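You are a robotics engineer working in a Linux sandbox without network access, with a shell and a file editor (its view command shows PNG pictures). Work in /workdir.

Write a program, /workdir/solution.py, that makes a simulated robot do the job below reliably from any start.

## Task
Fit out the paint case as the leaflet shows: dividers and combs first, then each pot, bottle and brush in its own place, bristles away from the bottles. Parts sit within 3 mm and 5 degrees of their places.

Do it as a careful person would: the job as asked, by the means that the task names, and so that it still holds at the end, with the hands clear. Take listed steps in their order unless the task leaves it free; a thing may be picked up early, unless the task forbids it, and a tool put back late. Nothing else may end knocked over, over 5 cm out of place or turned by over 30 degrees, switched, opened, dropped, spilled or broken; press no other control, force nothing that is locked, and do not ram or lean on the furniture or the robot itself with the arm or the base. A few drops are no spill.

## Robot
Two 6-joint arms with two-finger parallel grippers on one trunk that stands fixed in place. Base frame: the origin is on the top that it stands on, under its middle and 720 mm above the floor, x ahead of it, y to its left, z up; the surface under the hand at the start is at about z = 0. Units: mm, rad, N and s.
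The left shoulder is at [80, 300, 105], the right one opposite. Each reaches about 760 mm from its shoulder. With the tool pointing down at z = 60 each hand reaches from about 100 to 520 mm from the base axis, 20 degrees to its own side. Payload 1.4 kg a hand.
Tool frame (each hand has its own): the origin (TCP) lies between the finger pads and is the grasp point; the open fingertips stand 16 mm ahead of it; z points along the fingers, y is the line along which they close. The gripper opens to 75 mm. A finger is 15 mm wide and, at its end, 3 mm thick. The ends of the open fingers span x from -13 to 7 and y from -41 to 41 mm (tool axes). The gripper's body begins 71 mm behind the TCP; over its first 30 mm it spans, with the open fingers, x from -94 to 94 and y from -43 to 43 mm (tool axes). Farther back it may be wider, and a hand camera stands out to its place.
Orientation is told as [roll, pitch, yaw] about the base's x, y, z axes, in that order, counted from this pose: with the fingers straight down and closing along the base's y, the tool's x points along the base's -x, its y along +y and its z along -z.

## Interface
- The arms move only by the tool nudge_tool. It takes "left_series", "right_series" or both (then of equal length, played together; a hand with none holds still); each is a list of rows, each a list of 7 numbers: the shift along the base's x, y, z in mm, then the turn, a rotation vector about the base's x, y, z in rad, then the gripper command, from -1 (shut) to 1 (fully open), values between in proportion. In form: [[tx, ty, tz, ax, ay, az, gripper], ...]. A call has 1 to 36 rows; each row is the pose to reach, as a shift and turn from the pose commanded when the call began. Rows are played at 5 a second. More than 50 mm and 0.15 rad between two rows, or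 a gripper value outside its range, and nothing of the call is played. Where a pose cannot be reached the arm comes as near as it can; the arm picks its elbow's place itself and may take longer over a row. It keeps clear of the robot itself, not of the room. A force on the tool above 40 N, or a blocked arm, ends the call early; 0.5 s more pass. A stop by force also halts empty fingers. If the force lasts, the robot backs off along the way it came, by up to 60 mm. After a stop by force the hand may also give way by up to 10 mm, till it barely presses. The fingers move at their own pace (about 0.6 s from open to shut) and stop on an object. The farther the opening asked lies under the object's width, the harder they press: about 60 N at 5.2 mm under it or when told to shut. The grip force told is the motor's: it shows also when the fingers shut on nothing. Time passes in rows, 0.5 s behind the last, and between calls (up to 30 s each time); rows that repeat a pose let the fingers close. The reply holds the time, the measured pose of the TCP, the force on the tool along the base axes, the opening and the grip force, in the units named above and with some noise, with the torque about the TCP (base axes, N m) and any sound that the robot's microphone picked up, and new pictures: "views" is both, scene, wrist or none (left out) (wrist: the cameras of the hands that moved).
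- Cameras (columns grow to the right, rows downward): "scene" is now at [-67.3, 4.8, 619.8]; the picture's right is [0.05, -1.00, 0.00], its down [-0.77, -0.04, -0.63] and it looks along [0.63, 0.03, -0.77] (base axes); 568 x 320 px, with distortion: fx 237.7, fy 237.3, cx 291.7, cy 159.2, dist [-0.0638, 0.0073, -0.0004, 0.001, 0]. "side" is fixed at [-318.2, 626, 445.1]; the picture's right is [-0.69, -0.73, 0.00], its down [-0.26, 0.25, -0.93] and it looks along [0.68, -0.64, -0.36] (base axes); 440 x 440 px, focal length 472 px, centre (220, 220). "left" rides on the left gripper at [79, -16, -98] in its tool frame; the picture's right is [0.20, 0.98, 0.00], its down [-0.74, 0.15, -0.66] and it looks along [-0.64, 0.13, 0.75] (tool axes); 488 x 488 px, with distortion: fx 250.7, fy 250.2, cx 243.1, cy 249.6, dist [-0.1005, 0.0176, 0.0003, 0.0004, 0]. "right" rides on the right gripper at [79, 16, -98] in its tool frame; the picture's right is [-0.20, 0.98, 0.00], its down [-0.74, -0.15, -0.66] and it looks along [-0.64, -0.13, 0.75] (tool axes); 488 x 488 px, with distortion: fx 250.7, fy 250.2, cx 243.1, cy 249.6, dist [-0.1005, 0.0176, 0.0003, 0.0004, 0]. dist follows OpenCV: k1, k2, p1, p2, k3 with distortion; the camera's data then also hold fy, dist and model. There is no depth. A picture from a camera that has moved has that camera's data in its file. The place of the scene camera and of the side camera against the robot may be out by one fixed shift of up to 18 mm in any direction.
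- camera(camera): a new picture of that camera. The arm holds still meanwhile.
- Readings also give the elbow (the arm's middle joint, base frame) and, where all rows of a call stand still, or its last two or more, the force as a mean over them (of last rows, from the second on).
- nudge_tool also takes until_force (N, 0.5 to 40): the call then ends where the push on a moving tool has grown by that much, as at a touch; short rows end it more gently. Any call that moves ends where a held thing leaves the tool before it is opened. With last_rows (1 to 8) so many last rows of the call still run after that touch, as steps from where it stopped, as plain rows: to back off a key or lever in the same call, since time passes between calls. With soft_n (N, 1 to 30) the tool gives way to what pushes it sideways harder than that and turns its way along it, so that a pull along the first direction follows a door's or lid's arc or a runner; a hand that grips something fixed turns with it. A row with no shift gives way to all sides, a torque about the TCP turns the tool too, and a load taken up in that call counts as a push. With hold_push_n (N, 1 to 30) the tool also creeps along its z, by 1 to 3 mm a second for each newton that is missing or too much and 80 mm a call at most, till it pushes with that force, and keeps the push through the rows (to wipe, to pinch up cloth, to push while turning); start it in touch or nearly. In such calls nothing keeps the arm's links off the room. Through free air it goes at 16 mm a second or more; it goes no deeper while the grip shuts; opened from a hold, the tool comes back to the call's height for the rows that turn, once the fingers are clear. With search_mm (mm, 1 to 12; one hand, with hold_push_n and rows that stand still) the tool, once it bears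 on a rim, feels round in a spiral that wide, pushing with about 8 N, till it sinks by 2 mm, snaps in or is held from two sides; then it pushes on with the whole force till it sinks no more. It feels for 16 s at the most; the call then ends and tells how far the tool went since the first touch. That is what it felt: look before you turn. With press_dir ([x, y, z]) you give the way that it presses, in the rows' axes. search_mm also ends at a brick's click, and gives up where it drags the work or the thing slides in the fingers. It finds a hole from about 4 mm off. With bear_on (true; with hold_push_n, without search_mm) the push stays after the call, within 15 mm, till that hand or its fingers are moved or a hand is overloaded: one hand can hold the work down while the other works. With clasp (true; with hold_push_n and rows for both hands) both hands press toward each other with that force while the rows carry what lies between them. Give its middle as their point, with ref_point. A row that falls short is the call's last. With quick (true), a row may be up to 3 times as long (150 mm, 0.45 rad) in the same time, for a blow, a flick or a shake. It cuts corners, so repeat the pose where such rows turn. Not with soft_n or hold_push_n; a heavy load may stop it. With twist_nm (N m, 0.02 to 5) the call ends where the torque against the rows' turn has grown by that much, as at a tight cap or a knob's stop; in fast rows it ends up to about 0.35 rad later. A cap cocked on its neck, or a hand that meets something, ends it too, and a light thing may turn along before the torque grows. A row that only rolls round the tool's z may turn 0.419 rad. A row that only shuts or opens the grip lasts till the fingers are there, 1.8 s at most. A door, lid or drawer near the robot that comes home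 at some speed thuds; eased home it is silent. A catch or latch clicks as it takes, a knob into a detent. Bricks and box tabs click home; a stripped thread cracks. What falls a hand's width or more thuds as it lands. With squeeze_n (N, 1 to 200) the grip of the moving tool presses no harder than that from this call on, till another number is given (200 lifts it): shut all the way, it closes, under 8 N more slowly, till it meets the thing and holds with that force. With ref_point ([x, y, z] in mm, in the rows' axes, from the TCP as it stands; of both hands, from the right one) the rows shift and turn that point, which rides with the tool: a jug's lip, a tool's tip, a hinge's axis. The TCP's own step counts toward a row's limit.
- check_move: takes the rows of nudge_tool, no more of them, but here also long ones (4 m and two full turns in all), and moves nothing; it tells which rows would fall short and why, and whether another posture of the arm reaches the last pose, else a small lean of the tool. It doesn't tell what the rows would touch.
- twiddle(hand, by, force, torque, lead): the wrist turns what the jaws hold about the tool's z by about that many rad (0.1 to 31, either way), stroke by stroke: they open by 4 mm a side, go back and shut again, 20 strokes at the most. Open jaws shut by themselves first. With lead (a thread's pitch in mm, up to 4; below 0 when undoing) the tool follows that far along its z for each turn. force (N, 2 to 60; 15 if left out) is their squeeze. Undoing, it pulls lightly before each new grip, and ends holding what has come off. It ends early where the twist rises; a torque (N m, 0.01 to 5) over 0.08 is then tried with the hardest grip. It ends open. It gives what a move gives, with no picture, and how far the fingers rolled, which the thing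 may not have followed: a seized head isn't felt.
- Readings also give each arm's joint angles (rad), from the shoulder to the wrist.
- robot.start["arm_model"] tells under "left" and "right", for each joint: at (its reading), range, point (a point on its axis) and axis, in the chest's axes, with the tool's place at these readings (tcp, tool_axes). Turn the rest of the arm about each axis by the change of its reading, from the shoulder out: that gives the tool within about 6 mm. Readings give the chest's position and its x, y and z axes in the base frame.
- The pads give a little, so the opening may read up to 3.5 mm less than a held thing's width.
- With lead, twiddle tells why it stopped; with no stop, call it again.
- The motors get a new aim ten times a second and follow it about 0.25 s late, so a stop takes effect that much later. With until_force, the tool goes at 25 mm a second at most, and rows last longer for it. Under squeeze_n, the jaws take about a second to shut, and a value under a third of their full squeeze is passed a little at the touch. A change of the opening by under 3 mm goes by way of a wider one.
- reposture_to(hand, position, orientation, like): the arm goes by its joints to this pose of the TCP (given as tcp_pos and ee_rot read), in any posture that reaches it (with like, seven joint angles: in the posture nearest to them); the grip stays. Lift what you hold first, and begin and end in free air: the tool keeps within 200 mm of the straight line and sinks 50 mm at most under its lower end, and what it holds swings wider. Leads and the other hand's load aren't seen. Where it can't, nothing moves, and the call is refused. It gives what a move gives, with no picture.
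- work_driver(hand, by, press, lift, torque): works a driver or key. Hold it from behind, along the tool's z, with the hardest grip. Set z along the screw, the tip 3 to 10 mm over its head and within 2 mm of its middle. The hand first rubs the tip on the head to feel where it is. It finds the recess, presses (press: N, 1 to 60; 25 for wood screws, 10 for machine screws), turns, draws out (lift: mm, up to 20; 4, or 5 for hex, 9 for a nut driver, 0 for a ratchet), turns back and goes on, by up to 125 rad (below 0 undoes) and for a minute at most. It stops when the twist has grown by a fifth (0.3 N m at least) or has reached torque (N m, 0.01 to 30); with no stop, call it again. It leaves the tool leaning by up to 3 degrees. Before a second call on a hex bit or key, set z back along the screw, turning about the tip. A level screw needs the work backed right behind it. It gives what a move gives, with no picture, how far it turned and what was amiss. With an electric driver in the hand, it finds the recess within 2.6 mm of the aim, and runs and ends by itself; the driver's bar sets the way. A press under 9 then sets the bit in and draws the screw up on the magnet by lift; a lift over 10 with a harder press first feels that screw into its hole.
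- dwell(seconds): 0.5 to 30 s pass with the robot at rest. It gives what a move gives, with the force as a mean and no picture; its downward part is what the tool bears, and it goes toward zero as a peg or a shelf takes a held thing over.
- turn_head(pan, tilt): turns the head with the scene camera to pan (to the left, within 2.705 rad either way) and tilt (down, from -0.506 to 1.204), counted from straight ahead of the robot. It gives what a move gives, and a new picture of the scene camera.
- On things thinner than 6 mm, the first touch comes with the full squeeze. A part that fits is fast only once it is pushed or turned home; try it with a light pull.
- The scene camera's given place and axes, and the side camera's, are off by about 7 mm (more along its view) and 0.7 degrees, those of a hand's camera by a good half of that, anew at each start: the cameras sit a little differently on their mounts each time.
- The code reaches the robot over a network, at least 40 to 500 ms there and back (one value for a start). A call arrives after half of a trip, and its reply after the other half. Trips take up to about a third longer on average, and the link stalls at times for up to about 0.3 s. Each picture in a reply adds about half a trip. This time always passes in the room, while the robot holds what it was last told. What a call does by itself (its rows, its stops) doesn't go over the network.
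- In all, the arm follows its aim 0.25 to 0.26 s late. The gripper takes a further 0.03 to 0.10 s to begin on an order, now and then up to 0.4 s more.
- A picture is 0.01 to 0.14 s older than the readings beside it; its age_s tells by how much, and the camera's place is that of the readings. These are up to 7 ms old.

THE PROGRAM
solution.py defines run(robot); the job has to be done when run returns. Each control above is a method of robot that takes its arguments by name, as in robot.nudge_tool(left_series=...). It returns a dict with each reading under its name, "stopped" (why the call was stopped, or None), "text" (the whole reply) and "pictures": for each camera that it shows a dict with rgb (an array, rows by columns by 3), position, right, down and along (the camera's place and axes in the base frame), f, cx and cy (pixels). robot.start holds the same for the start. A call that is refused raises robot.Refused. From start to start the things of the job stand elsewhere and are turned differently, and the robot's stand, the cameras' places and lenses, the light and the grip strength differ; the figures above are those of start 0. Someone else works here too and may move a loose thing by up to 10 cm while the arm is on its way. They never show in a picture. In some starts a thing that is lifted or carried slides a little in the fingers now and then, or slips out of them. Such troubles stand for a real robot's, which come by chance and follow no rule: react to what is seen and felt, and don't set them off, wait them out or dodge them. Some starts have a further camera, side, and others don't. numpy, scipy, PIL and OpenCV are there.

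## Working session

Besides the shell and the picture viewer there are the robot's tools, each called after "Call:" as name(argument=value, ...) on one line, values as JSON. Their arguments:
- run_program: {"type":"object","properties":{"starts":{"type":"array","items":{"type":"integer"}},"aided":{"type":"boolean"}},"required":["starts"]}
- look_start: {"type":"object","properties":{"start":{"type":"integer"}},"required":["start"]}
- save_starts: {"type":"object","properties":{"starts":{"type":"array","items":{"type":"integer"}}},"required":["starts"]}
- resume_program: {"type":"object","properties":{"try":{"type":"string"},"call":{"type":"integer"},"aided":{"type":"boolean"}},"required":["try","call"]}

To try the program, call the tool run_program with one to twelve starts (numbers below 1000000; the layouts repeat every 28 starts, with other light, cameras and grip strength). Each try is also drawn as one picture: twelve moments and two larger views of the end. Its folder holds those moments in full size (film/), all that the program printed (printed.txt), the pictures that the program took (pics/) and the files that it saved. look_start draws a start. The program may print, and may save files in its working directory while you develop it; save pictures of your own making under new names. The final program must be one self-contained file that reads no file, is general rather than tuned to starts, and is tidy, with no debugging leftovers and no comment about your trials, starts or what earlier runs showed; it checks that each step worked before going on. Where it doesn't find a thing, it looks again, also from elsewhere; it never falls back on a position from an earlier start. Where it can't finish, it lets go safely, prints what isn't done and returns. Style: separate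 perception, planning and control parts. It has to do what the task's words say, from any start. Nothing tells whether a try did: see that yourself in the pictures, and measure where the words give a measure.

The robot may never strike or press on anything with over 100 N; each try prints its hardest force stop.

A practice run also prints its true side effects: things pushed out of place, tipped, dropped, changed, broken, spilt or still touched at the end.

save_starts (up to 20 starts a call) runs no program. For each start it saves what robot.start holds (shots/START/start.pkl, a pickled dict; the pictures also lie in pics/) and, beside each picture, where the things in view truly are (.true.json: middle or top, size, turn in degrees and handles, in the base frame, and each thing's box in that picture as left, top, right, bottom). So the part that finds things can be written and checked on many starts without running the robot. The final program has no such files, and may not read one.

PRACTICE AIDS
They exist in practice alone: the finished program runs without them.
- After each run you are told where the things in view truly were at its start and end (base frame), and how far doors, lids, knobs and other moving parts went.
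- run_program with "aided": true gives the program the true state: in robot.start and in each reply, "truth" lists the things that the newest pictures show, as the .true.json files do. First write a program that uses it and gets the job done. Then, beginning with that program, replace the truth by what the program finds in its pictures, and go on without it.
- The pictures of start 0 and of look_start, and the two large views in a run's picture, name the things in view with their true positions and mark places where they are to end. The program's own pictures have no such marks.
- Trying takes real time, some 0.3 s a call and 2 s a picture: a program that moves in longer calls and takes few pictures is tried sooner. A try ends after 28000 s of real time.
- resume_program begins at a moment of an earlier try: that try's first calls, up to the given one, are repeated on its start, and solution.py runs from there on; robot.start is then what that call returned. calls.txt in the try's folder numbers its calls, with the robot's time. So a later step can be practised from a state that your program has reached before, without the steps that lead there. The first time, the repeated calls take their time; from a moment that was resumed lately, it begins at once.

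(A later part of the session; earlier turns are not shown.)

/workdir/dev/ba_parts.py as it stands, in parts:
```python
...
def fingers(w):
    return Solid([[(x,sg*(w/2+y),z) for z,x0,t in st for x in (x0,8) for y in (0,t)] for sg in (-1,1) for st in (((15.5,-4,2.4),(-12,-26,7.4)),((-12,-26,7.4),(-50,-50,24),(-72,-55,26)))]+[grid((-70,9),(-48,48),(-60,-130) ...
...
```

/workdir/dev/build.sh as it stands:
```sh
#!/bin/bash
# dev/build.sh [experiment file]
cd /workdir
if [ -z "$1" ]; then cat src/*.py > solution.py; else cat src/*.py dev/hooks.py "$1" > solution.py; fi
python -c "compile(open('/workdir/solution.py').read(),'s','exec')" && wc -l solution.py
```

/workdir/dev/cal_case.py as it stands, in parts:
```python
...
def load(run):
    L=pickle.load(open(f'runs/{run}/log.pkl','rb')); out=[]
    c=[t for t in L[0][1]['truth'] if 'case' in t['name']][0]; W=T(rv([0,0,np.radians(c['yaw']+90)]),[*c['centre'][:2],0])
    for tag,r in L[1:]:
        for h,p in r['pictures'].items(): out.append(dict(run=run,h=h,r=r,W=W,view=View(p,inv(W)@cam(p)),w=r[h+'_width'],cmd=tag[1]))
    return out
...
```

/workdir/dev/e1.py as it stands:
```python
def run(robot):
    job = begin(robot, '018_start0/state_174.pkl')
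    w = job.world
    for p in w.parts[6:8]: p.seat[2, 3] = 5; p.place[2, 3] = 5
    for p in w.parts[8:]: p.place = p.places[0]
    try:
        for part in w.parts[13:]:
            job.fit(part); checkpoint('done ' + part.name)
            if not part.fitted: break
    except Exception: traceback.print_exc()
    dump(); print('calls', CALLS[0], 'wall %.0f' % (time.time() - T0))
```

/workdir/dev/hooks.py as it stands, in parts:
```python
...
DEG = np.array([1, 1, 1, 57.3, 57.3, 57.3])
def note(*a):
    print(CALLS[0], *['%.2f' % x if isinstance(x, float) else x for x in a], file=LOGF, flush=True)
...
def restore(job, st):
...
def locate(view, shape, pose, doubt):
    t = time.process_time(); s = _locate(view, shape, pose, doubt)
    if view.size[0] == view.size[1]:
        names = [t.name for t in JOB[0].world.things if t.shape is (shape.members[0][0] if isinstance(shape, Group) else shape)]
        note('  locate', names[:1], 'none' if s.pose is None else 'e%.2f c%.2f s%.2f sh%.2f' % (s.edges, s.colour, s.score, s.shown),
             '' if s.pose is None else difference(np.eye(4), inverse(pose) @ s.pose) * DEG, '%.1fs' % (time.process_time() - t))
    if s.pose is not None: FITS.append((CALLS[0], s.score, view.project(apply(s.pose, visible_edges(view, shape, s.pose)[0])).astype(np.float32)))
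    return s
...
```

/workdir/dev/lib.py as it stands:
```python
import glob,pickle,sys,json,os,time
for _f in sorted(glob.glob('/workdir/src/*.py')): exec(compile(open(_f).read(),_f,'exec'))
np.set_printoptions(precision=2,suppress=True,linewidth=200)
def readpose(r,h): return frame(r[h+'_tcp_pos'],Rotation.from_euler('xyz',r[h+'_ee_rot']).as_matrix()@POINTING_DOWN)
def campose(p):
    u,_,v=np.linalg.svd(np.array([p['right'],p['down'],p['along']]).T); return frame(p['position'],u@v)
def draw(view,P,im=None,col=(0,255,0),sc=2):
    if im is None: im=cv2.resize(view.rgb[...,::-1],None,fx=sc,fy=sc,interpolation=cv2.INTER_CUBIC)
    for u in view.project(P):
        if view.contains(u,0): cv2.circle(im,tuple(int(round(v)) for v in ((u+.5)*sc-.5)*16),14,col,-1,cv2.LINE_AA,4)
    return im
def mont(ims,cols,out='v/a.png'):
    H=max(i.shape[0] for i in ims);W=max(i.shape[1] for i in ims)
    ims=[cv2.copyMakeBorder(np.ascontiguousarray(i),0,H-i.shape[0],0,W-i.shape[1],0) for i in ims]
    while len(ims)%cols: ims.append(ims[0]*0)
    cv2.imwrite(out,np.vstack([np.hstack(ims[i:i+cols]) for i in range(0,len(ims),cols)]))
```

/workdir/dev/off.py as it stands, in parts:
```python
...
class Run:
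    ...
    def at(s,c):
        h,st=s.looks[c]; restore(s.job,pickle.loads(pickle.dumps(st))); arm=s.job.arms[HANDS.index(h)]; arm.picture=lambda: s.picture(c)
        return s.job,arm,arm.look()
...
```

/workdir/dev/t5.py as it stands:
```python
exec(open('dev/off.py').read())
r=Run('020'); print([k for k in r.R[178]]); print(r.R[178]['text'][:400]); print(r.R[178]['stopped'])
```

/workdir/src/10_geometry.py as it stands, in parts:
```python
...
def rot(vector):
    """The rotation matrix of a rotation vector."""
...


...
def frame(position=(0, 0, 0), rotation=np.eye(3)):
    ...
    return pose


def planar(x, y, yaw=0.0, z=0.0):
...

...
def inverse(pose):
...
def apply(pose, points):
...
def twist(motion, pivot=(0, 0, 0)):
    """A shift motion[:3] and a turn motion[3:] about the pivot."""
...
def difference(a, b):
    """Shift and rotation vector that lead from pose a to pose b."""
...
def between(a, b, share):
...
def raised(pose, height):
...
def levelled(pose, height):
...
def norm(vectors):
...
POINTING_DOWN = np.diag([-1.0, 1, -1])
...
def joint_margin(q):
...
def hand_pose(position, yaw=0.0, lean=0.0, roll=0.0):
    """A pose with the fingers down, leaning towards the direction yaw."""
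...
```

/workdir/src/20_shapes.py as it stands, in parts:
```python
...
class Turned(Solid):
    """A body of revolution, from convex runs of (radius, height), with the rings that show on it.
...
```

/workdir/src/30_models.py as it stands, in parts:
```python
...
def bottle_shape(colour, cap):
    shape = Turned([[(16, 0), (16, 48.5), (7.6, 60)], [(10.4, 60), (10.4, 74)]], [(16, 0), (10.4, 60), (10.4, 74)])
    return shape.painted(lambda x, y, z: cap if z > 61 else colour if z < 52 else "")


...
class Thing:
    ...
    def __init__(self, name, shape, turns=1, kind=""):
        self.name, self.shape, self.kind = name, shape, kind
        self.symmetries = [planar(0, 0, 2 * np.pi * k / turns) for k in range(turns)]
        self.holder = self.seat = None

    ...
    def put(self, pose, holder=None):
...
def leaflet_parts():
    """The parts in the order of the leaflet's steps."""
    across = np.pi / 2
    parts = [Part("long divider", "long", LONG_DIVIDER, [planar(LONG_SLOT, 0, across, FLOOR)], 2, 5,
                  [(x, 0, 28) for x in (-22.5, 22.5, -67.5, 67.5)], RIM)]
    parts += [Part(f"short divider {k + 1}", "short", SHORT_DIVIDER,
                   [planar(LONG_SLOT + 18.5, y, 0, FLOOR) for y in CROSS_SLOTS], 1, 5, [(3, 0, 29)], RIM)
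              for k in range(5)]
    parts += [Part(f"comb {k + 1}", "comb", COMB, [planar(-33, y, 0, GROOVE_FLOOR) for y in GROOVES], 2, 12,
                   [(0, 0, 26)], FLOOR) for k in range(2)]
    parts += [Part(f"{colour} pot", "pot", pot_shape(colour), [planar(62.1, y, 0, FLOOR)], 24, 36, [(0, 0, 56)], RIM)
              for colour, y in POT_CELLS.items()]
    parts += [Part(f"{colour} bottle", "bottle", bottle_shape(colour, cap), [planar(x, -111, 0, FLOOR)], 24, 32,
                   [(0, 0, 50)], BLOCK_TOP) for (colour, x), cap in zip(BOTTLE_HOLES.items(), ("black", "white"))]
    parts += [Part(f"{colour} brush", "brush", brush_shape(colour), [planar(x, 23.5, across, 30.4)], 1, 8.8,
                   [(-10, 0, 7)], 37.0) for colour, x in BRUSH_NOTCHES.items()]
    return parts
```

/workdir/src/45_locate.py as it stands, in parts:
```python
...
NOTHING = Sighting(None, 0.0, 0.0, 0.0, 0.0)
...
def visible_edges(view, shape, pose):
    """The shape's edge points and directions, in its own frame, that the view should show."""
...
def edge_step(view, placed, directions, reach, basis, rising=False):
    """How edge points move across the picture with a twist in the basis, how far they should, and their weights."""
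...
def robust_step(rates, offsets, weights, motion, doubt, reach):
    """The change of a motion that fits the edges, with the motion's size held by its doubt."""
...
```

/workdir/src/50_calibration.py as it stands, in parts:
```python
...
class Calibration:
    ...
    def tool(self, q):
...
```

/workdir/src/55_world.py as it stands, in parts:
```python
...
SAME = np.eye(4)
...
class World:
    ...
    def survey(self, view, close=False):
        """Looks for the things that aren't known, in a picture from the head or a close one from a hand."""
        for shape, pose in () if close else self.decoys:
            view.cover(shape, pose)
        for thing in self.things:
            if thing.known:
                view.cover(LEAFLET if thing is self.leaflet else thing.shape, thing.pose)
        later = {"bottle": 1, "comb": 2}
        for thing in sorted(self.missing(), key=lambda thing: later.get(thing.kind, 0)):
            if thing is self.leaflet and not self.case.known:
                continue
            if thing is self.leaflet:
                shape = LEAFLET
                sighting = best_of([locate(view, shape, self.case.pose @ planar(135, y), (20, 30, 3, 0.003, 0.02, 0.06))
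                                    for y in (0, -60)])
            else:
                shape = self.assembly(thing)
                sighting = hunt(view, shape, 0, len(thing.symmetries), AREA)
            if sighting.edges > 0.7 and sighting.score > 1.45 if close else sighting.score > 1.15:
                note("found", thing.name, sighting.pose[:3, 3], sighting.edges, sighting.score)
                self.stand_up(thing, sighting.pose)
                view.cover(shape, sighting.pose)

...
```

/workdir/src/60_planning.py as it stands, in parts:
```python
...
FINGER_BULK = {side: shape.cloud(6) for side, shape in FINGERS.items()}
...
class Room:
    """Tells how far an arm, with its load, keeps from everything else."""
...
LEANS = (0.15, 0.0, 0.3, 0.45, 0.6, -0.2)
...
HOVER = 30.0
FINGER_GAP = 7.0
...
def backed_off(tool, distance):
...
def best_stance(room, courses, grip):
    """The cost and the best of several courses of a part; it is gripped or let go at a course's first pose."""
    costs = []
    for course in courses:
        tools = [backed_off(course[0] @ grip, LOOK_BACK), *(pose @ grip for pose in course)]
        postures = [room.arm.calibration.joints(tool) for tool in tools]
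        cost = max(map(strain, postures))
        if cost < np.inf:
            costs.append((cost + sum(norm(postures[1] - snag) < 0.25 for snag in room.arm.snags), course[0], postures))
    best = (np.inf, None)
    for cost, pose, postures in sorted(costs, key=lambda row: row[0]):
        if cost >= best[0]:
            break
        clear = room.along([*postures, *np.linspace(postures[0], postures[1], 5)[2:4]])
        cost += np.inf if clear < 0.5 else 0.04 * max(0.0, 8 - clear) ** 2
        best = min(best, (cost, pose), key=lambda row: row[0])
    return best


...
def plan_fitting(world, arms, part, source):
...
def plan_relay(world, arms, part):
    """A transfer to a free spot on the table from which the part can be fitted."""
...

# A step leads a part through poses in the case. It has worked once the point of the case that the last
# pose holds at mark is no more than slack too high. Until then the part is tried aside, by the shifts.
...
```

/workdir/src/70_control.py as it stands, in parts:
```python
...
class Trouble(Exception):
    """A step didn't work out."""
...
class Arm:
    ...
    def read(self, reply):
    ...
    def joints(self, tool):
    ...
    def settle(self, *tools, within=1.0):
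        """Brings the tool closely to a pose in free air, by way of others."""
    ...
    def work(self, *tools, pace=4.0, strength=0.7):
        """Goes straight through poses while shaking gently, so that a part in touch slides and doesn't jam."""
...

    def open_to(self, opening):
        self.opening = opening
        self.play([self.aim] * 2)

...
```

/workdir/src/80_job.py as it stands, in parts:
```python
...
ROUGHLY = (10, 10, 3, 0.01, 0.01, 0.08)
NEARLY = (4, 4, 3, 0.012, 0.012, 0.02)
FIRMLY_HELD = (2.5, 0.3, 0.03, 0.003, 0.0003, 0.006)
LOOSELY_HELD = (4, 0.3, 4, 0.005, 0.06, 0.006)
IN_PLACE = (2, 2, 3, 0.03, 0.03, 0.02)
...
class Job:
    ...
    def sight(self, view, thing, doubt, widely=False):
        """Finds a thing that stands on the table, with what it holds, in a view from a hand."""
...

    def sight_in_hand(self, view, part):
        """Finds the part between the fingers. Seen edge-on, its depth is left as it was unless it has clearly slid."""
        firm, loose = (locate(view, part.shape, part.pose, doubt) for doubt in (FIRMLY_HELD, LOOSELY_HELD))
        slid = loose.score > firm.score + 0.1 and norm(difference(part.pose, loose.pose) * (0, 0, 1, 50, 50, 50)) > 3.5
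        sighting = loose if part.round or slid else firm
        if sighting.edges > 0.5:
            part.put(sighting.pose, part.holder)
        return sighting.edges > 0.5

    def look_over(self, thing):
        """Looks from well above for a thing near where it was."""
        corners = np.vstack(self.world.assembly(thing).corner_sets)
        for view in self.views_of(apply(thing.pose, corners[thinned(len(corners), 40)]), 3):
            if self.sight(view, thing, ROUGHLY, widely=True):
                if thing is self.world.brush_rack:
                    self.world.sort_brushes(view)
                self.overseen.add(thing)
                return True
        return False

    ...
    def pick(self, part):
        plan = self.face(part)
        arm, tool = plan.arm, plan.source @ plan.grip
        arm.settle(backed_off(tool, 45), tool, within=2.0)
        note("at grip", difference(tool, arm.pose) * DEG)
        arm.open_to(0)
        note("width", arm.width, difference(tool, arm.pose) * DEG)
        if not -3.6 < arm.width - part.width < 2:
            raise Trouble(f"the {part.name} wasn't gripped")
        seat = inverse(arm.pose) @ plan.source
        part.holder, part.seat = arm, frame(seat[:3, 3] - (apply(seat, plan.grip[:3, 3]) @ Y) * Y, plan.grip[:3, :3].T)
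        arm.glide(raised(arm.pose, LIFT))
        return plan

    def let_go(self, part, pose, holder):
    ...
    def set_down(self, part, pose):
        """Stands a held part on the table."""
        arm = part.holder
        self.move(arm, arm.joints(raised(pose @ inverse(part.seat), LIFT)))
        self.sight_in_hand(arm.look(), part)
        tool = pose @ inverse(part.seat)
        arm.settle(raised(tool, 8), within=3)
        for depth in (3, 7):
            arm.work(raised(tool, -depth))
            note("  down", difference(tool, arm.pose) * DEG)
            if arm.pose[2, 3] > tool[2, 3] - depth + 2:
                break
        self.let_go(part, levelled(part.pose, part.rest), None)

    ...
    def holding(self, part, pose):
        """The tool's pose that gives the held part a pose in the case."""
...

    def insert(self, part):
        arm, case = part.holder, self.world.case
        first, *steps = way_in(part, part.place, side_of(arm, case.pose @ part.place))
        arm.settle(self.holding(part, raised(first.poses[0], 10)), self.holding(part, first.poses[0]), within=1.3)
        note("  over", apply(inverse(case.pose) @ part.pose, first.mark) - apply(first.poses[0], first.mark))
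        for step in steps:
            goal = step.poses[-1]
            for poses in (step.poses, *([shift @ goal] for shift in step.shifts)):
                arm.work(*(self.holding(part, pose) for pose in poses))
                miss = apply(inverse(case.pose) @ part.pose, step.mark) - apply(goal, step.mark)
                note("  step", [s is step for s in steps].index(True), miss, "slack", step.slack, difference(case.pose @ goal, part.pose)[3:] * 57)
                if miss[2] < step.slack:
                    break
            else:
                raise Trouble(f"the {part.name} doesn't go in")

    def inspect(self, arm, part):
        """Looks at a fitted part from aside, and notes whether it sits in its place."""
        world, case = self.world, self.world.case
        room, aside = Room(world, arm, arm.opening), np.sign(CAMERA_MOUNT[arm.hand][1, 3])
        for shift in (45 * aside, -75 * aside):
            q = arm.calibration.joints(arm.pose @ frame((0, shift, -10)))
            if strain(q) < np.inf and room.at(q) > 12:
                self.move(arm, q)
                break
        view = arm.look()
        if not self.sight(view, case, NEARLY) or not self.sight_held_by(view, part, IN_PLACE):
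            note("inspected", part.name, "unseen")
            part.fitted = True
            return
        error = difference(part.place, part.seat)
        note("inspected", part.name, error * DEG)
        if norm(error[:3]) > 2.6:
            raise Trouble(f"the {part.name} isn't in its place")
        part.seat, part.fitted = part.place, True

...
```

View /workdir/v/a.png

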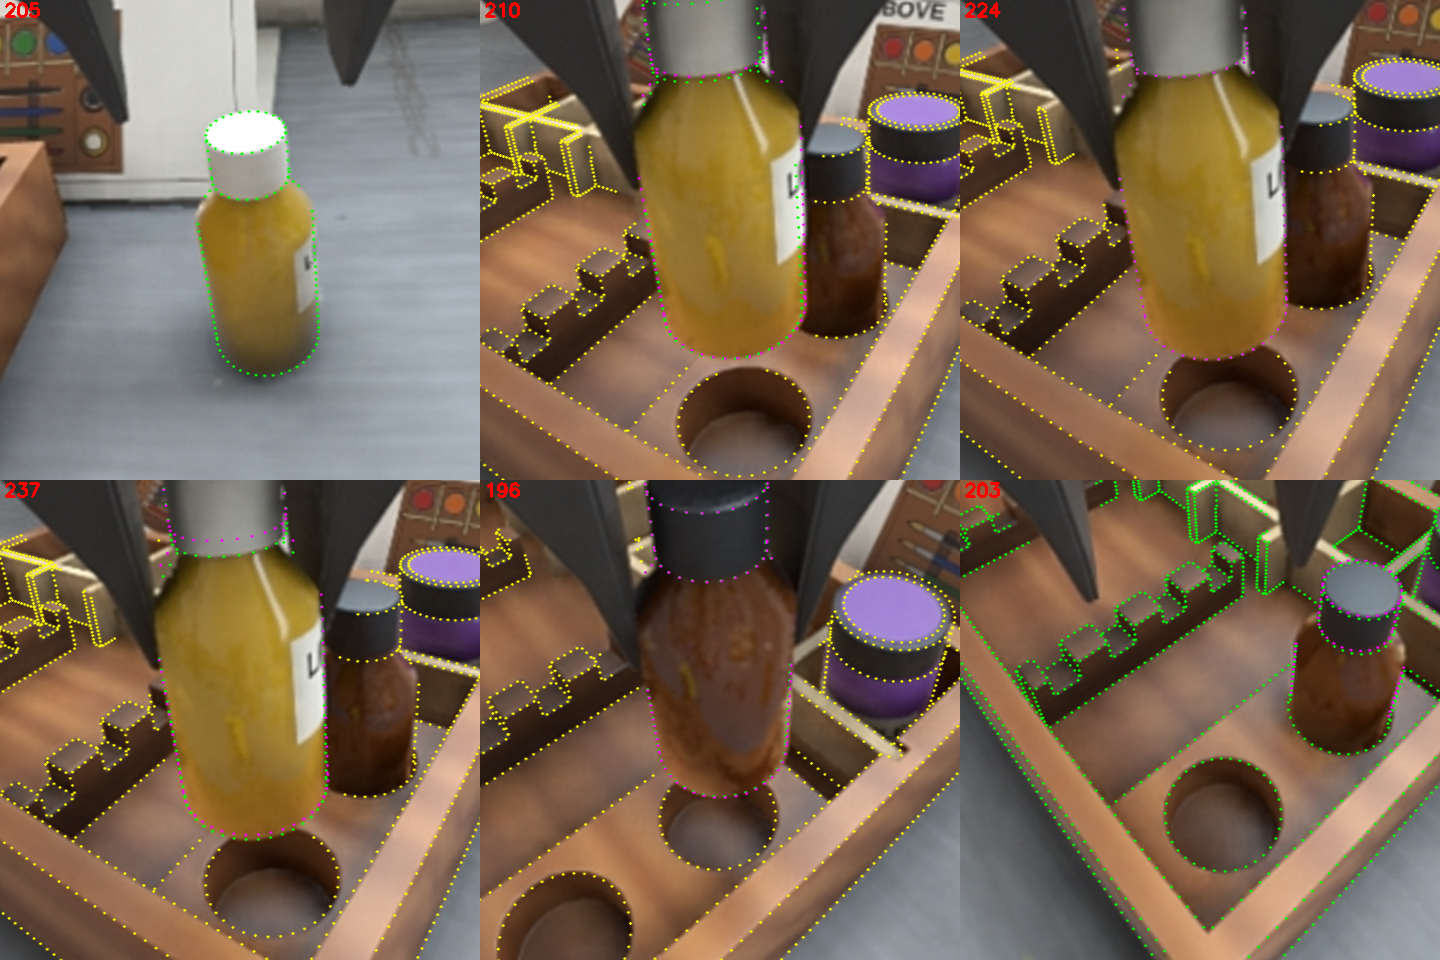

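```bash
cd /workdir && cat > dev/t6.py <<'E'
exec(open('dev/off.py').read())
runs={n:Run(n) for n in ('019','021')}
def collect(items):
    out=[]
    for rn,c,name in items:
        job,arm,v=runs[rn].at(c); part=[p for p in job.world.parts if p.name==name][0]
        if part.holder is arm: pose=part.pose; blinds=v.blinds
        else: job.sight(v,part,ROUGHLY); pose=part.pose
        v.blinds=list(v.blinds); out.append((v,pose,part.holder is arm,name))
    return out
def cost(shape,data,show=False):
    tot=0
    for v,pose,held,name in data:
        doubt=np.array([10,10,10,.003,.003,.001]); m=np.zeros(6)
        for reaches in ((4,3),(2,1.5,1.5)):
            P,D=visible_edges(v,shape,pose@twist(m,shape.middle))
            for reach in reaches:
                now=pose@twist(m,shape.middle); rates,off,w=edge_step(v,apply(now,P),D@now[:3,:3].T,reach,frame(apply(now,shape.middle),pose[:3,:3]))
                m=m+robust_step(rates,off,w,m,doubt,reach)
        c=np.mean(np.where(w>0,1-np.exp(-(off/.6)**2),1)); tot+=c
        if show: print('   ',name,held,m[:3],round(c,2))
    return tot/len(data)
def opt(make,p,data):
    p=dict(p); best=cost(make(**p),data,True); print(best)
    for step in (.8,.4,.2):
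        for _ in range(2):
            for k in p:
                for s in (step,-step):
                    for _ in range(4):
                        q=dict(p); q[k]=round(q[k]+s,2)
                        if q[k]<0.01: break
                        c=cost(make(**q),data)
                        if c<best-1e-3: best,p=c,q
                        else: break
        print(best,p)
    cost(make(**p),data,True)
def bottle(c=.02,sh=48.5,neck=7.6,cr=10.4,cz=60,tc=.02): return Turned([[(16,c),(16,sh),(neck,cz)],[(cr,cz),(cr,74-tc)]],[(16-c,0),(cr,cz),(cr-tc,74)])
def pot(c=.02,r=18,lz=43,tc=.02,dr=15,dz=56): return Turned([[(r,c),(r,lz)],[(18,lz),(18,56-tc)]],[(r-c,0),(18,lz),(18-tc,56),(dr,dz)])
if sys.argv[1]=='b': opt(bottle,dict(c=.02,sh=48.5,neck=7.6,cr=10.4,cz=60,tc=.02),collect([('021',191,'brown bottle'),('021',196,'brown bottle'),('021',205,'oil bottle'),('021',210,'oil bottle')]))
else: opt(pot,dict(c=.02,r=18,lz=43,tc=.02,dr=15,dz=56),collect([('019',c,n+' pot') for cs,n in (((177,183),'red'),((208,213),'orange'),((224,230),'yellow'),((241,248),'green'),((259,266),'blue')) for c in cs]))
E
export OMP_NUM_THREADS=1 OPENBLAS_NUM_THREADS=1; (python dev/t6.py b > /tmp/b.txt &  python dev/t6.py p; wait; cat /tmp/b.txt)
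```

```text
    red pot False [-0.11  0.27  0.25] 0.33
    red pot True [-2.13 -0.25  2.89] 0.57
    orange pot False [-0.09  0.01  0.07] 0.32
    orange pot True [-1.5  -0.02  1.93] 0.53
    yellow pot False [-0.08 -0.06  0.11] 0.37
    yellow pot True [-0.94  0.1   1.15] 0.49
    green pot False [ 0.14 -0.08 -0.23] 0.28
    green pot True [-0.3   0.01  0.74] 0.51
    blue pot False [-0.02  0.02 -0.01] 0.28
    blue pot True [-2.29 -0.21  3.08] 0.44
0.4121691668192865
0.4075203237941829 {'c': 0.02, 'r': 18, 'lz': 43, 'tc': 0.82, 'dr': 15, 'dz': 56}
0.39047417663236816 {'c': 0.42, 'r': 17.6, 'lz': 43, 'tc': 0.42, 'dr': 15, 'dz': 56}
0.39047417663236816 {'c': 0.42, 'r': 17.6, 'lz': 43, 'tc': 0.42, 'dr': 15, 'dz': 56}
    red pot False [-0.63  2.08  1.3 ] 0.31
    red pot True [-3.47  0.34  3.23] 0.5
    orange pot False [-1.9   0.19  1.23] 0.31
    orange pot True [-2.72 -0.11  2.25] 0.46
    yellow pot False [-0.91 -0.72  0.89] 0.41
    yellow pot True [ 0.47 -0.14  0.42] 0.47
    green pot False [-1.05  0.54  1.11] 0.29
    green pot True [-3.16  0.36  3.34] 0.45
    blue pot False [ 1.   -1.12  1.71] 0.3
    blue pot True [-3.67 -0.16  4.09] 0.41
    brown bottle False [ 0.05 -0.02 -0.09] 0.23
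    brown bottle True [ 1.12 -0.21  0.47] 0.39
    oil bottle False [ 0.05  0.01 -0.04] 0.3
    oil bottle True [-0.07 -0.64  1.55] 0.5
0.3564200937741352
0.32757260502020924 {'c': 0.82, 'sh': 50.1, 'neck': 7.6, 'cr': 10.4, 'cz': 60, 'tc': 0.02}
0.32757260502020924 {'c': 0.82, 'sh': 50.1, 'neck': 7.6, 'cr': 10.4, 'cz': 60, 'tc': 0.02}
0.31946308682493335 {'c': 0.82, 'sh': 50.1, 'neck': 7.6, 'cr': 10.4, 'cz': 60, 'tc': 0.22}
    brown bottle False [ 0.33 -0.08 -0.17] 0.17
    brown bottle True [-0.1  -0.17  1.19] 0.35
    oil bottle False [-0.92 -0.14  0.59] 0.33
    oil bottle True [-1.1  -0.25  1.87] 0.42
```

```bash
cd /workdir && cat > dev/sub.py <<'E'
def sub(p,a,b):
    import glob
    p=glob.glob('/workdir/src/'+p+'*')[0]
    s=open(p).read(); assert s.count(a)==1,(p,a,s.count(a)); open(p,'w').write(s.replace(a,b))
def cut(p,a,b,new):
    "replace from the start of a up to the start of b"
    import glob
    p=glob.glob('/workdir/src/'+p+'*')[0]
    s=open(p).read(); assert s.count(a)==1,(p,a,s.count(a)); i=s.index(a); j=len(s) if b is None else s.index(b,i+1); open(p,'w').write(s[:i]+new+s[j:])
E
python - <<'E'
exec(open('dev/sub.py').read())
sub('30','[[(16, 0), (16, 48.5), (7.6, 60)], [(10.4, 60), (10.4, 74)]], [(16, 0), (10.4, 60), (10.4, 74)]','[[(16, 0), (16, 50), (7.6, 60)], [(10.4, 60), (10.4, 74)]], [(15.3, 0), (10.4, 60), (10.3, 74)]')
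cut('60','# A step leads a part',None,'''# A step leads a part through poses in the case. It has worked once the part's point at mark is no more than
# slack too high. Until then it is begun anew, moved aside by each of the shifts.
Step = collections.namedtuple("Step", "poses mark slack shifts")


def side_of(arm, pose):
    return 1 if arm.base[1] > pose[1, 3] else -1


def over(part, place):
    return raised(place, part.mouth - place[2, 3] + HOVER)


def way_in(part, place, side):
    """The steps that lead a part well into its place; the first is in free air.

    A tight part goes in tipped, so that one edge finds the slot and the slope draws the rest after it.
    It is tipped towards the arm, whose side of the place is given. A soft arm that bears on something
    drifts outward, so the outer corner leads.
    """
    axes = levelled(place, 0) if part.kind == "bottle" else planar(*place[:2, 3])
    corner = {"long": (-2.5, 139 * side, 0), "short": (33.5, 2.5 * side, 0), "comb": (48, 6 * side, 0),
              "bottle": (16, 0, 0)}.get(part.kind, (0, 0, 0))
    foot = raised(axes, place[2, 3])

    def about_corner(motion):
        return foot @ twist(np.array(motion, float), corner) @ inverse(foot)

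    def at(height, x=0.0, y=0.0, tip_x=0.0, tip_y=0.0, yaw=0.0):
        """The corner so high above the mouth and so far aside; tips lower the +x end and the arm's side."""
        return about_corner((x, side * y, part.mouth + height - place[2, 3], -side * tip_y, tip_x, side * yaw)) @ place

    def step(*poses, mark=corner, slack=3.0, shifts=()):
        return Step(poses, apply(inverse(place) @ foot, mark), slack, shifts)

    def either_way(*motions):
        return [about_corner(size * sign * np.array(motion)) for size in (2, 4) for motion in motions for sign in (1, -1)]

    along_x, along_y = (1, 0, 0, 0, 0, 0), (0, 1, 0, 0, 0, 0)
    if part.kind == "long":
        far = (-2.5, -139 * side, 0)
        return [step(at(3, 1.2, -2.2, -0.2, 0.045)),
                step(at(-6, 1.2, -2.2, -0.2, 0.045), slack=3.5, shifts=either_way(along_x)),
                step(at(-5, 0, 1.5, -0.16, 0.025), at(-5, 0, 1.5, -0.16, -0.01, 0.005), at(-8, 0, 1, -0.06, -0.01),
                     mark=far, slack=6, shifts=either_way((0, 0, 0, 0, 0, 1 / 250))),
                step(at(-16), mark=far, slack=6)]
    if part.kind == "short":
        return [step(at(3, -2.2, -1.2, 0, 0.18)),
                step(at(-7.5, -2.2, -1.2, 0, 0.14), slack=4.2, shifts=either_way(along_y, along_x)),
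                step(at(-10, -1), at(-14, 1.5), at(-24, 1), slack=4, shifts=either_way(along_x))]
    if part.kind == "comb":
        return [step(at(3, -2.5, -1.2, 0.045, 0.12)),
                step(at(-6.5, -2.5, -1.2, 0.045, 0.12), slack=4, shifts=either_way(along_y, along_x)),
                step(at(-6.5, 2, 0, 0.045, 0.06), at(-8.5, 1.5), mark=(-48, 0, 0), slack=5,
                     shifts=either_way(along_x, (0, 0, 0, 0, 0, 0.01)))]
    if part.kind == "bottle":
        return [step(at(3, -1.5, 0, 0.1)),
                step(at(-3, -1.5, 0, 0.1), at(-11, 0.5, 0, 0.06), slack=5, shifts=either_way(along_x, along_y))]
    if part.kind == "pot":
        return [step(at(4)), step(at(-11), slack=5, shifts=either_way(along_y, along_x))]
    return [step(at(4)), step(at(-6), slack=3.5, shifts=either_way(along_x))]
''')
cut('80','    def insert(self, part):','    def inspect(','''    def insert(self, part):
        arm, case = part.holder, self.world.case
        first, *steps = way_in(part, part.place, side_of(arm, case.pose @ part.place))
        start, aside = first.poses[0], SAME
        arm.settle(self.holding(part, raised(start, 10)), self.holding(part, start), within=1.3)
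        note("  over", apply(inverse(case.pose) @ part.pose, first.mark) - apply(start, first.mark))
        for step in steps:
            goal = step.poses[-1]
            for shift in (SAME, *step.shifts):
                poses = step.poses if shift is SAME else (start, *step.poses)
                arm.work(*(self.holding(part, shift @ aside @ pose) for pose in poses))
                miss = apply(inverse(case.pose) @ part.pose, step.mark) - apply(goal, step.mark)
                note("  step", [s is step for s in steps].index(True), miss, "slack", step.slack, difference(case.pose @ goal, part.pose)[3:] * 57)
                if miss[2] < step.slack:
                    start, aside = goal, between(SAME, shift, 0.6) @ aside
                    break
            else:
                raise Trouble(f"the {part.name} doesn't go in")
        height = arm.lower(self.holding(part, aside @ part.place))
        note("  home", height, difference(case.pose @ part.place, part.pose) * DEG)
        if height > 6:
            raise Trouble(f"the {part.name} sticks")

''')
cut('80','        arm.settle(raised(tool, 8), within=3)','        self.let_go(part, levelled','''        arm.settle(raised(tool, 8), within=3)
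        arm.lower(tool)
''')
sub('70','    def open_to(self, opening):','''    def lower(self, tool):
        """Goes down to a pose, and beyond it till something bears the load. Gives the height above the pose."""
        for depth in (2, 5, 8):
            self.work(raised(tool, -depth))
            height = self.pose[2, 3] - tool[2, 3]
            if height > 1.3 - depth:
                break
        return height

    def open_to(self, opening):''')
cut('80','    def sight_in_hand(','    def look_over(','''    def sight_in_hand(self, view, part):
        """Finds the part between the fingers. Unless it has clearly slid, what the picture tells poorly is kept."""
        doubts = (ROUND_HELD if part.round else FLAT_HELD, LOOSELY_HELD)
        firm, loose = (locate(view, part.shape, part.pose, doubt) for doubt in doubts)
        slid = loose.score > firm.score + 0.1 and (
            firm is NOTHING or norm(difference(firm.pose, loose.pose) * (0, 0, 1, 50, 50, 50)) > 3.5)
        sighting = loose if slid else firm
        if sighting.edges > 0.5:
            part.put(sighting.pose, part.holder)
        return sighting.edges > 0.5

''')
sub('80','FIRMLY_HELD = (2.5, 0.3, 0.03, 0.003, 0.0003, 0.006)\n','FLAT_HELD = (2.5, 0.3, 0.03, 0.003, 0.0003, 0.006)\nROUND_HELD = (3, 0.3, 3, 0.003, 0.0003, 0.006)\n')
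E
sed -i 's/w.parts\[13:\]/w.parts[15:]/' dev/e1.py; dev/build.sh dev/e1.py
```

```text
1867 solution.py
```

Call:
resume_program(try="018_start0", call=174, aided=true)

```text
start 0: the program ran to its end; ended at 419 s after 20 calls; force stops 0; side effects: none; picture: runs/022_start0/film.png
truly, at the start (base frame, mm): wooden paint case middle [383.0, 7.0, 22.0], turned -88.0 degrees; long divider middle [189.0, 43.0, 20.0], turned -93.0 degrees; short divider middle [426.0, 330.0, 20.0], turned -84.0 degrees; short divider middle [430.0, 294.0, 20.0], turned -84.0 degrees; short divider middle [434.0, 258.0, 20.0], turned -84.0 degrees; short divider middle [438.0, 222.0, 20.0], turned -84.0 degrees; short divider middle [443.0, 187.0, 20.0], turned -84.0 degrees; brush comb middle [111.0, 72.0, 15.0], turned -2.0 degrees; brush comb middle [112.0, -105.0, 15.0], turned 3.0 degrees; red paint pot middle [178.0, -274.0, 28.0], turned -89.0 degrees; orange paint pot middle [167.0, -374.0, 28.0], turned 99.0 degrees; yellow paint pot middle [239.0, -142.0, 28.0], turned 76.0 degrees; green paint pot middle [427.0, -404.0, 28.0], turned 171.0 degrees; blue paint pot middle [126.0, -194.0, 28.0], turned 4.0 degrees; purple paint pot middle [345.0, -276.0, 28.0], turned -94.0 degrees; oil bottle middle [436.0, -216.0, 37.0], turned 24.0 degrees
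truly, at the end (base frame, mm): wooden paint case middle [383.0, 7.0, 22.0], turned -88.0 degrees; long divider middle [420.0, 8.0, 27.0], turned -88.0 degrees; short divider middle [436.0, 99.0, 27.0], turned -88.0 degrees; short divider middle [437.0, 54.0, 27.0], turned -88.0 degrees; short divider middle [439.0, 9.0, 27.0], turned -88.0 degrees; short divider middle [440.0, -36.0, 27.0], turned -88.0 degrees; short divider middle [441.0, -81.0, 27.0], turned -88.0 degrees; brush comb middle [352.0, -29.0, 20.0], turned 92.0 degrees; brush comb middle [348.0, 66.0, 20.0], turned 92.0 degrees; red paint pot middle [178.0, -274.0, 28.0], turned -89.0 degrees; orange paint pot middle [167.0, -374.0, 28.0], turned 99.0 degrees; yellow paint pot middle [239.0, -142.0, 28.0], turned 76.0 degrees; green paint pot middle [427.0, -404.0, 28.0], turned 171.0 degrees; blue paint pot middle [126.0, -194.0, 28.0], turned 4.0 degrees; purple paint pot middle [345.0, -276.0, 28.0], turned -94.0 degrees; oil bottle middle [328.0, -105.0, 49.0], turned 56.0 degrees
black brush: the black brush is out of reach
black brush: the black brush is out of reach
black brush: the black brush is out of reach
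black brush: the black brush is out of reach
calls 194 wall 79
```

```bash
cd /workdir; cat runs/022*/log.txt | cut -c1-190
```

```text
174 plan oil bottle right 0.36 False [ 0.    0.   50.    0.   -0.45  0.  ]
178   locate ['oil bottle'] e0.91 c0.56 s1.74 sh1.00 [ 0.07 -1.69 -2.12 -0.23 -0.13  0.04] 0.4s
179 at grip [-0.07 -0.22  0.09  0.09 -0.15  0.18]
180 width 30.40 [-0.17 -0.13  0.19  0.09 -0.15  0.18]
183   locate ['oil bottle'] e0.80 c0.55 s1.33 sh0.93 [ 0.02  0.06  1.3   0.01  0.   -0.  ] 0.3s
183   locate ['oil bottle'] e0.88 c0.52 s1.35 sh0.93 [-2.01  0.03  1.46 -0.07  1.16  0.  ] 0.2s
183   locate ['case'] e0.93 c0.78 s1.60 sh0.62 [ 0.91  1.18 -0.67 -0.08 -0.04  0.27] 0.6s
183 checkpoint lined up oil bottle wall 30
184   over [-0.16  0.33 -0.32]
185   step 0 [-0.32 -1.08 -0.53] slack 5 [-0.24  0.06 -0.03]
186   home 0.75 [ 0.99  0.93  0.75  0.17 -0.18 -0.05]
190   locate ['case'] e0.90 c0.76 s1.74 sh0.86 [ 0.29 -0.62 -0.   -0.16  0.04 -0.15] 0.8s
190   locate ['oil bottle'] e0.94 c0.62 s1.42 sh0.65 [ 0.4   0.26  0.53 -0.33 -0.47 -0.  ] 0.2s
190 inspected oil bottle [ 0.1   0.47  0.53  0.09 -0.57 -0.  ]
190 checkpoint done oil bottle wall 49
194   locate ['brush rack'] e0.79 c0.89 s2.01 sh1.00 [ 4.04  1.49 -0.19  0.64 -0.12 -0.68] 0.6s
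194   locate ['brush rack'] e0.79 c0.88 s1.99 sh1.00 [-4.16 -5.09 -0.13  0.58 -0.13 -3.89] 0.4s
194   locate ['brush rack'] e0.77 c0.80 s1.84 sh0.99 [ 4.11  3.95 -0.15 -0.53  0.17 -3.88] 0.4s
194   locate ['brush rack'] e0.77 c0.81 s1.69 sh0.99 [-2.04  6.54 -0.17 -0.57  0.01 25.38] 0.5s
194   locate ['brush rack'] e0.55 c0.63 s1.33 sh1.00 [ -0.58 -15.7    0.3    0.66   0.03  13.71] 0.4s
194 brushes (18, -54, 54, -18) [0.68 0.63 1.18 0.67 1.38 0.64 0.74 0.73 0.71 0.64 0.76 1.45 0.69 1.43 0.71 0.74] [np.float64(1.0), np.float64(1.0), np.float64(1.0), np.float64(1.0)]
194 plan black brush None inf False None
194 TROUBLE black brush the black brush is out of reach
194 plan black brush None inf False None
194 TROUBLE black brush the black brush is out of reach
194 plan black brush None inf False None
194 TROUBLE black brush the black brush is out of reach
194 plan black brush None inf False None
194 TROUBLE black brush the black brush is out of reach
194 checkpoint done black brush wall 79
```

```bash
cd /workdir && cat > dev/t5.py <<'E'
exec(open('dev/off.py').read())
r=Run('022'); job=r.job; restore(job,r.dir+'/state_194.pkl'); w=job.world
part=w.parts[16]; part.place=part.places[0]; print(part.pose, w.case.pose@part.place)
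for arm in job.arms:
  room=Room(w,arm,part.width+2*FINGER_GAP,without=[part])
  for yaw in (0,np.pi):
    for lean in LEANS:
        g=hand_pose(part.grips[0],yaw,lean); o=[]
        for pose in (part.pose,w.case.pose@part.place):
            q=arm.calibration.joints(pose@g); o+=[None if q is None else (q,round(joint_margin(q),2),round(room.at(q),1))]
        print(arm.hand,yaw,lean,*o)
E
export OMP_NUM_THREADS=1 OPENBLAS_NUM_THREADS=1; python dev/t5.py;  python dev/show.py 022 2 2 194 190
```

```text
[[  0.4   -0.92   0.01 263.23]
 [  0.92   0.4   -0.01 322.22]
 [  0.     0.01   1.    20.01]
 [  0.     0.     0.     1.  ]] [[ -0.04  -1.     0.   387.36]
 [  1.    -0.04   0.    31.7 ]
 [ -0.     0.     1.    30.33]
 [  0.     0.     0.     1.  ]]
left 0 0.15 (array([-0.13, -0.22,  2.39,  0.87,  1.71,  0.97]), np.float64(0.66), np.float64(5.6)) (array([0.68, 0.61, 1.35, 1.25, 1.69, 2.25]), np.float64(-0.19), np.float64(3.8))
left 0 0.0 (array([-0.23, -0.13,  2.34,  0.91,  1.58,  0.88]), np.float64(0.63), np.float64(6.5)) (array([0.64, 0.52, 1.52, 1.08, 1.58, 2.19]), np.float64(-0.14), np.float64(4.0))
left 0 0.3 (array([-0.02, -0.29,  2.44,  0.84,  1.85,  1.07]), np.float64(0.61), np.float64(5.1)) (array([0.73, 0.72, 1.17, 1.43, 1.79, 2.31]), np.float64(-0.25), np.float64(3.7))
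left 0 0.45 (array([ 0.11, -0.33,  2.48,  0.82,  2.01,  1.18]), np.float64(0.57), np.float64(5.0)) (array([0.77, 0.86, 0.94, 1.64, 1.88, 2.38]), np.float64(-0.32), np.float64(3.2))
left 0 0.6 (array([ 0.24, -0.34,  2.51,  0.83,  2.17,  1.31]), np.float64(0.54), np.float64(5.3)) (array([0.81, 1.06, 0.62, 1.9 , 1.96, 2.46]), np.float64(-0.4), np.float64(1.4))
left 0 -0.2 (array([-0.34,  0.02,  2.26,  0.98,  1.44,  0.76]), np.float64(0.55), np.float64(6.0)) (array([0.57, 0.43, 1.7 , 0.87, 1.41, 2.14]), np.float64(-0.08), np.float64(2.0))
left 3.141592653589793 0.15 (array([ 0.05, -0.23,  2.41,  1.01,  1.45, -1.99]), np.float64(0.07), np.float64(5.6)) (array([ 0.75,  0.67,  1.25,  1.09,  1.47, -0.83]), np.float64(0.44), np.float64(2.6))
left 3.141592653589793 0.0 (array([ 0.18, -0.28,  2.46,  0.95,  1.59, -1.85]), np.float64(0.21), np.float64(6.5)) (array([ 0.78,  0.79,  1.06,  1.27,  1.57, -0.8 ]), np.float64(0.26), np.float64(2.4))
left 3.141592653589793 0.3 (array([-0.07, -0.16,  2.35,  1.09,  1.33, -2.12]), np.float64(-0.06), np.float64(5.1)) (array([ 0.7 ,  0.56,  1.42,  0.93,  1.35, -0.86]), np.float64(0.61), np.float64(2.6))
left 3.141592653589793 0.45 (array([-0.18, -0.07,  2.29,  1.17,  1.22, -2.26]), np.float64(-0.2), np.float64(5.0)) (array([ 0.66,  0.48,  1.58,  0.77,  1.23, -0.88]), np.float64(0.76), np.float64(2.6))
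left 3.141592653589793 0.6 (array([-0.27,  0.04,  2.22,  1.27,  1.14, -2.39]), np.float64(-0.33), np.float64(5.3)) (array([ 0.61,  0.41,  1.72,  0.61,  1.11, -0.88]), np.float64(0.92), np.float64(2.6))
left 3.141592653589793 -0.2 (array([ 0.35, -0.28,  2.51,  0.89,  1.79, -1.68]), np.float64(0.38), np.float64(6.0)) (array([ 0.83,  1.01,  0.7 ,  1.56,  1.7 , -0.74]), np.float64(-0.02), np.float64(0.9))
right 0 0.15 None (array([ 0.83,  0.78,  1.06,  1.15,  1.47, -0.78]), np.float64(0.39), np.float64(3.8))
right 0 0.0 None (array([ 0.86,  0.94,  0.8 ,  1.36,  1.58, -0.75]), np.float64(0.17), np.float64(4.0))
right 0 0.3 None (array([ 0.79,  0.66,  1.26,  0.96,  1.36, -0.8 ]), np.float64(0.57), np.float64(3.7))
right 0 0.45 None (array([ 0.74,  0.57,  1.44,  0.79,  1.24, -0.82]), np.float64(0.75), np.float64(3.2))
right 0 0.6 None (array([ 0.7 ,  0.49,  1.59,  0.62,  1.12, -0.82]), np.float64(0.92), np.float64(1.4))
right 0 -0.2 None None
right 3.141592653589793 0.15 None (array([0.77, 0.73, 1.14, 1.32, 1.69, 2.31]), np.float64(-0.25), np.float64(2.6))
right 3.141592653589793 0.0 None (array([0.72, 0.63, 1.34, 1.13, 1.58, 2.26]), np.float64(-0.2), np.float64(2.4))
right 3.141592653589793 0.3 None (array([0.81, 0.87, 0.91, 1.53, 1.79, 2.37]), np.float64(-0.31), np.float64(2.6))
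right 3.141592653589793 0.45 None (array([0.85, 1.09, 0.52, 1.83, 1.89, 2.43]), np.float64(-0.37), np.float64(2.6))
right 3.141592653589793 0.6 None None
right 3.141592653589793 -0.2 None (array([0.66, 0.53, 1.55, 0.9 , 1.42, 2.2 ]), np.float64(-0.15), np.float64(0.9))
```

View /workdir/v/a.png

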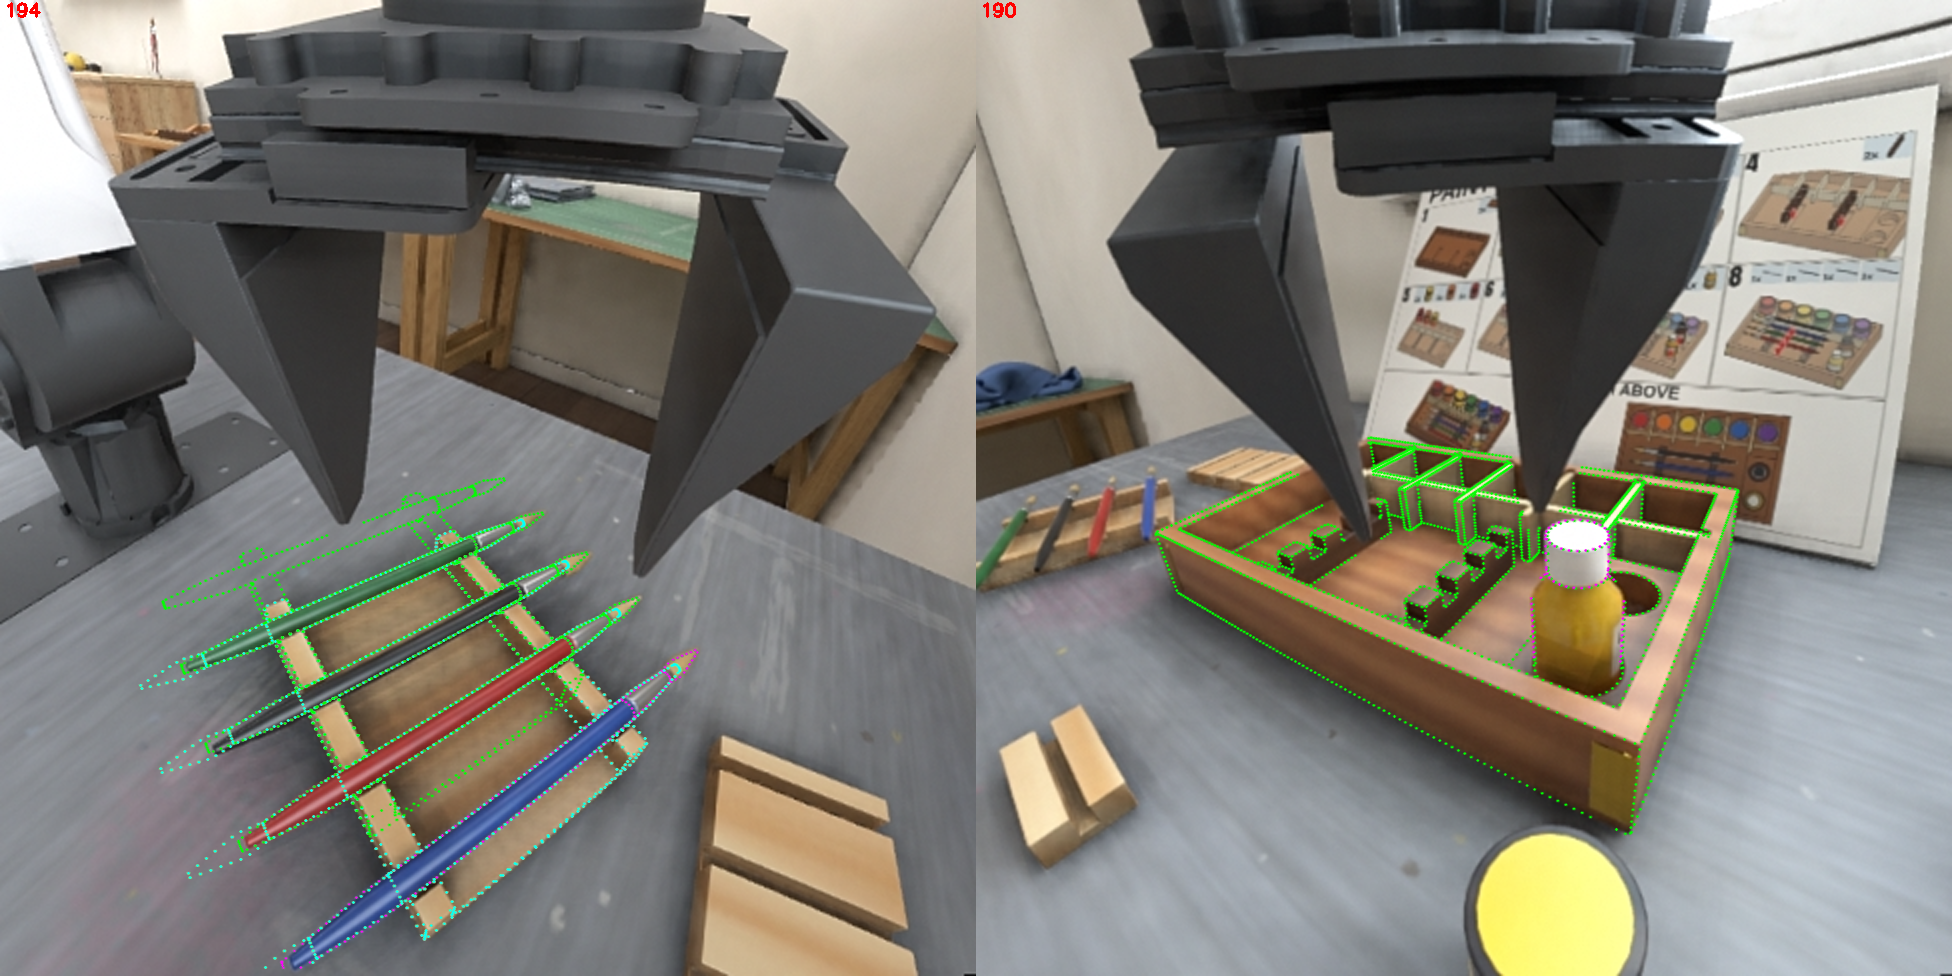

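```bash
cd /workdir && python - <<'E'
exec(open('dev/sub.py').read())
sub('30','''        self.name, self.shape, self.kind = name, shape, kind
        self.symmetries = [planar(0, 0, 2 * np.pi * k / turns) for k in range(turns)]
''','''        self.name, self.shape, self.turns, self.kind = name, shape, turns, kind
        self.symmetries = [planar(0, 0, 2 * np.pi * k / turns) for k in range(turns)]
        if kind == "brush":
            self.symmetries = [frame(rotation=rot(roll * X)) for roll in (0, 0.2, -0.2, 0.4, -0.4)]
''')
sub('30','[(-10, 0, 7)], 37.0)','[(-10, 0, 7), (14, 0, 7), (-10, 0, 13), (14, 0, 13)], 37.0)')
sub('55','len(thing.symmetries)','thing.turns')
sub('80','len(thing.symmetries)','thing.turns')
sub('80','''        arm.settle(backed_off(tool, 45), tool, within=2.0)
''','''        if apply(tool, FINGER_BULK[1])[:, 2].min() - apply(part.pose, part.bulk)[:, 2].min() < 2.5 and not part.holder:
            arm.settle(backed_off(tool, 45), raised(tool, 6), within=2.0)
            arm.lower(tool)
        else:
            arm.settle(backed_off(tool, 45), tool, within=2.0)
''')
sub('60','cost += np.inf if clear < 0.5 else','cost += np.inf if clear < 0.2 else')
E
cat > dev/t5.py <<'E'
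exec(open('dev/off.py').read())
r=Run('022'); job=r.job; restore(job,r.dir+'/state_194.pkl'); w=job.world
for part in w.parts[16:]:
    part.place=part.places[0]; t=time.time()
    for f in (lambda: plan_fitting(w,job.arms,part,part.pose), lambda: plan_relay(w,job.arms,part)):
        p=f(); print(part.name,p.cost,p.arm and (p.arm.hand,difference(SAME,p.grip@frame(rotation=POINTING_DOWN)),p.source[2,1],p.target[2,1],p.target[:3,3]),time.time()-t)
E
export OMP_NUM_THREADS=1 OPENBLAS_NUM_THREADS=1; python dev/t5.py; python dev/show.py 022 8 1 194p:230:230:130
```

```text
black brush 0.9174929440917621 ('left', array([-10.  ,   0.  ,  13.  ,   0.  ,   0.  ,   3.14]), np.float64(0.011220962953008952), np.float64(-0.38873555984955116), array([387.36,  31.7 ,  30.33])) 3.529184341430664
black brush inf None 50.72723865509033
blue brush 0.4477006798429304 ('left', array([-10.  ,   0.  ,   7.  ,   0.  ,   0.  ,   3.14]), np.float64(0.011220962953008952), np.float64(-0.19794370335996794), array([363.37,  30.85,  30.35])) 2.196028232574463
blue brush inf None 49.84376001358032
green brush 0.6762505253288605 ('left', array([-10.  ,   0.  ,   7.  ,   0.  ,   0.  ,   3.14]), np.float64(0.011220962953008952), np.float64(-0.19794370335996794), array([339.39,  30.  ,  30.37])) 1.867039680480957
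green brush inf None 40.01281523704529
red brush 2.9189167976625106 ('left', array([-10.  ,   0.  ,  13.  ,   0.24,  -0.  ,   3.13]), np.float64(0.2096536946423334), np.float64(0.19939330794724097), array([315.4 ,  29.14,  30.38])) 3.3264729976654053
red brush inf None 45.37037992477417Traceback (most recent call last):
  File "/workdir/dev/show.py", line 10, in <module>
    c=int(a); im=cv2.imread(files[shots.index(c)]); wrist=im.shape[0]==im.shape[1]
ValueError: invalid literal for int() with base 10: '194p'
```

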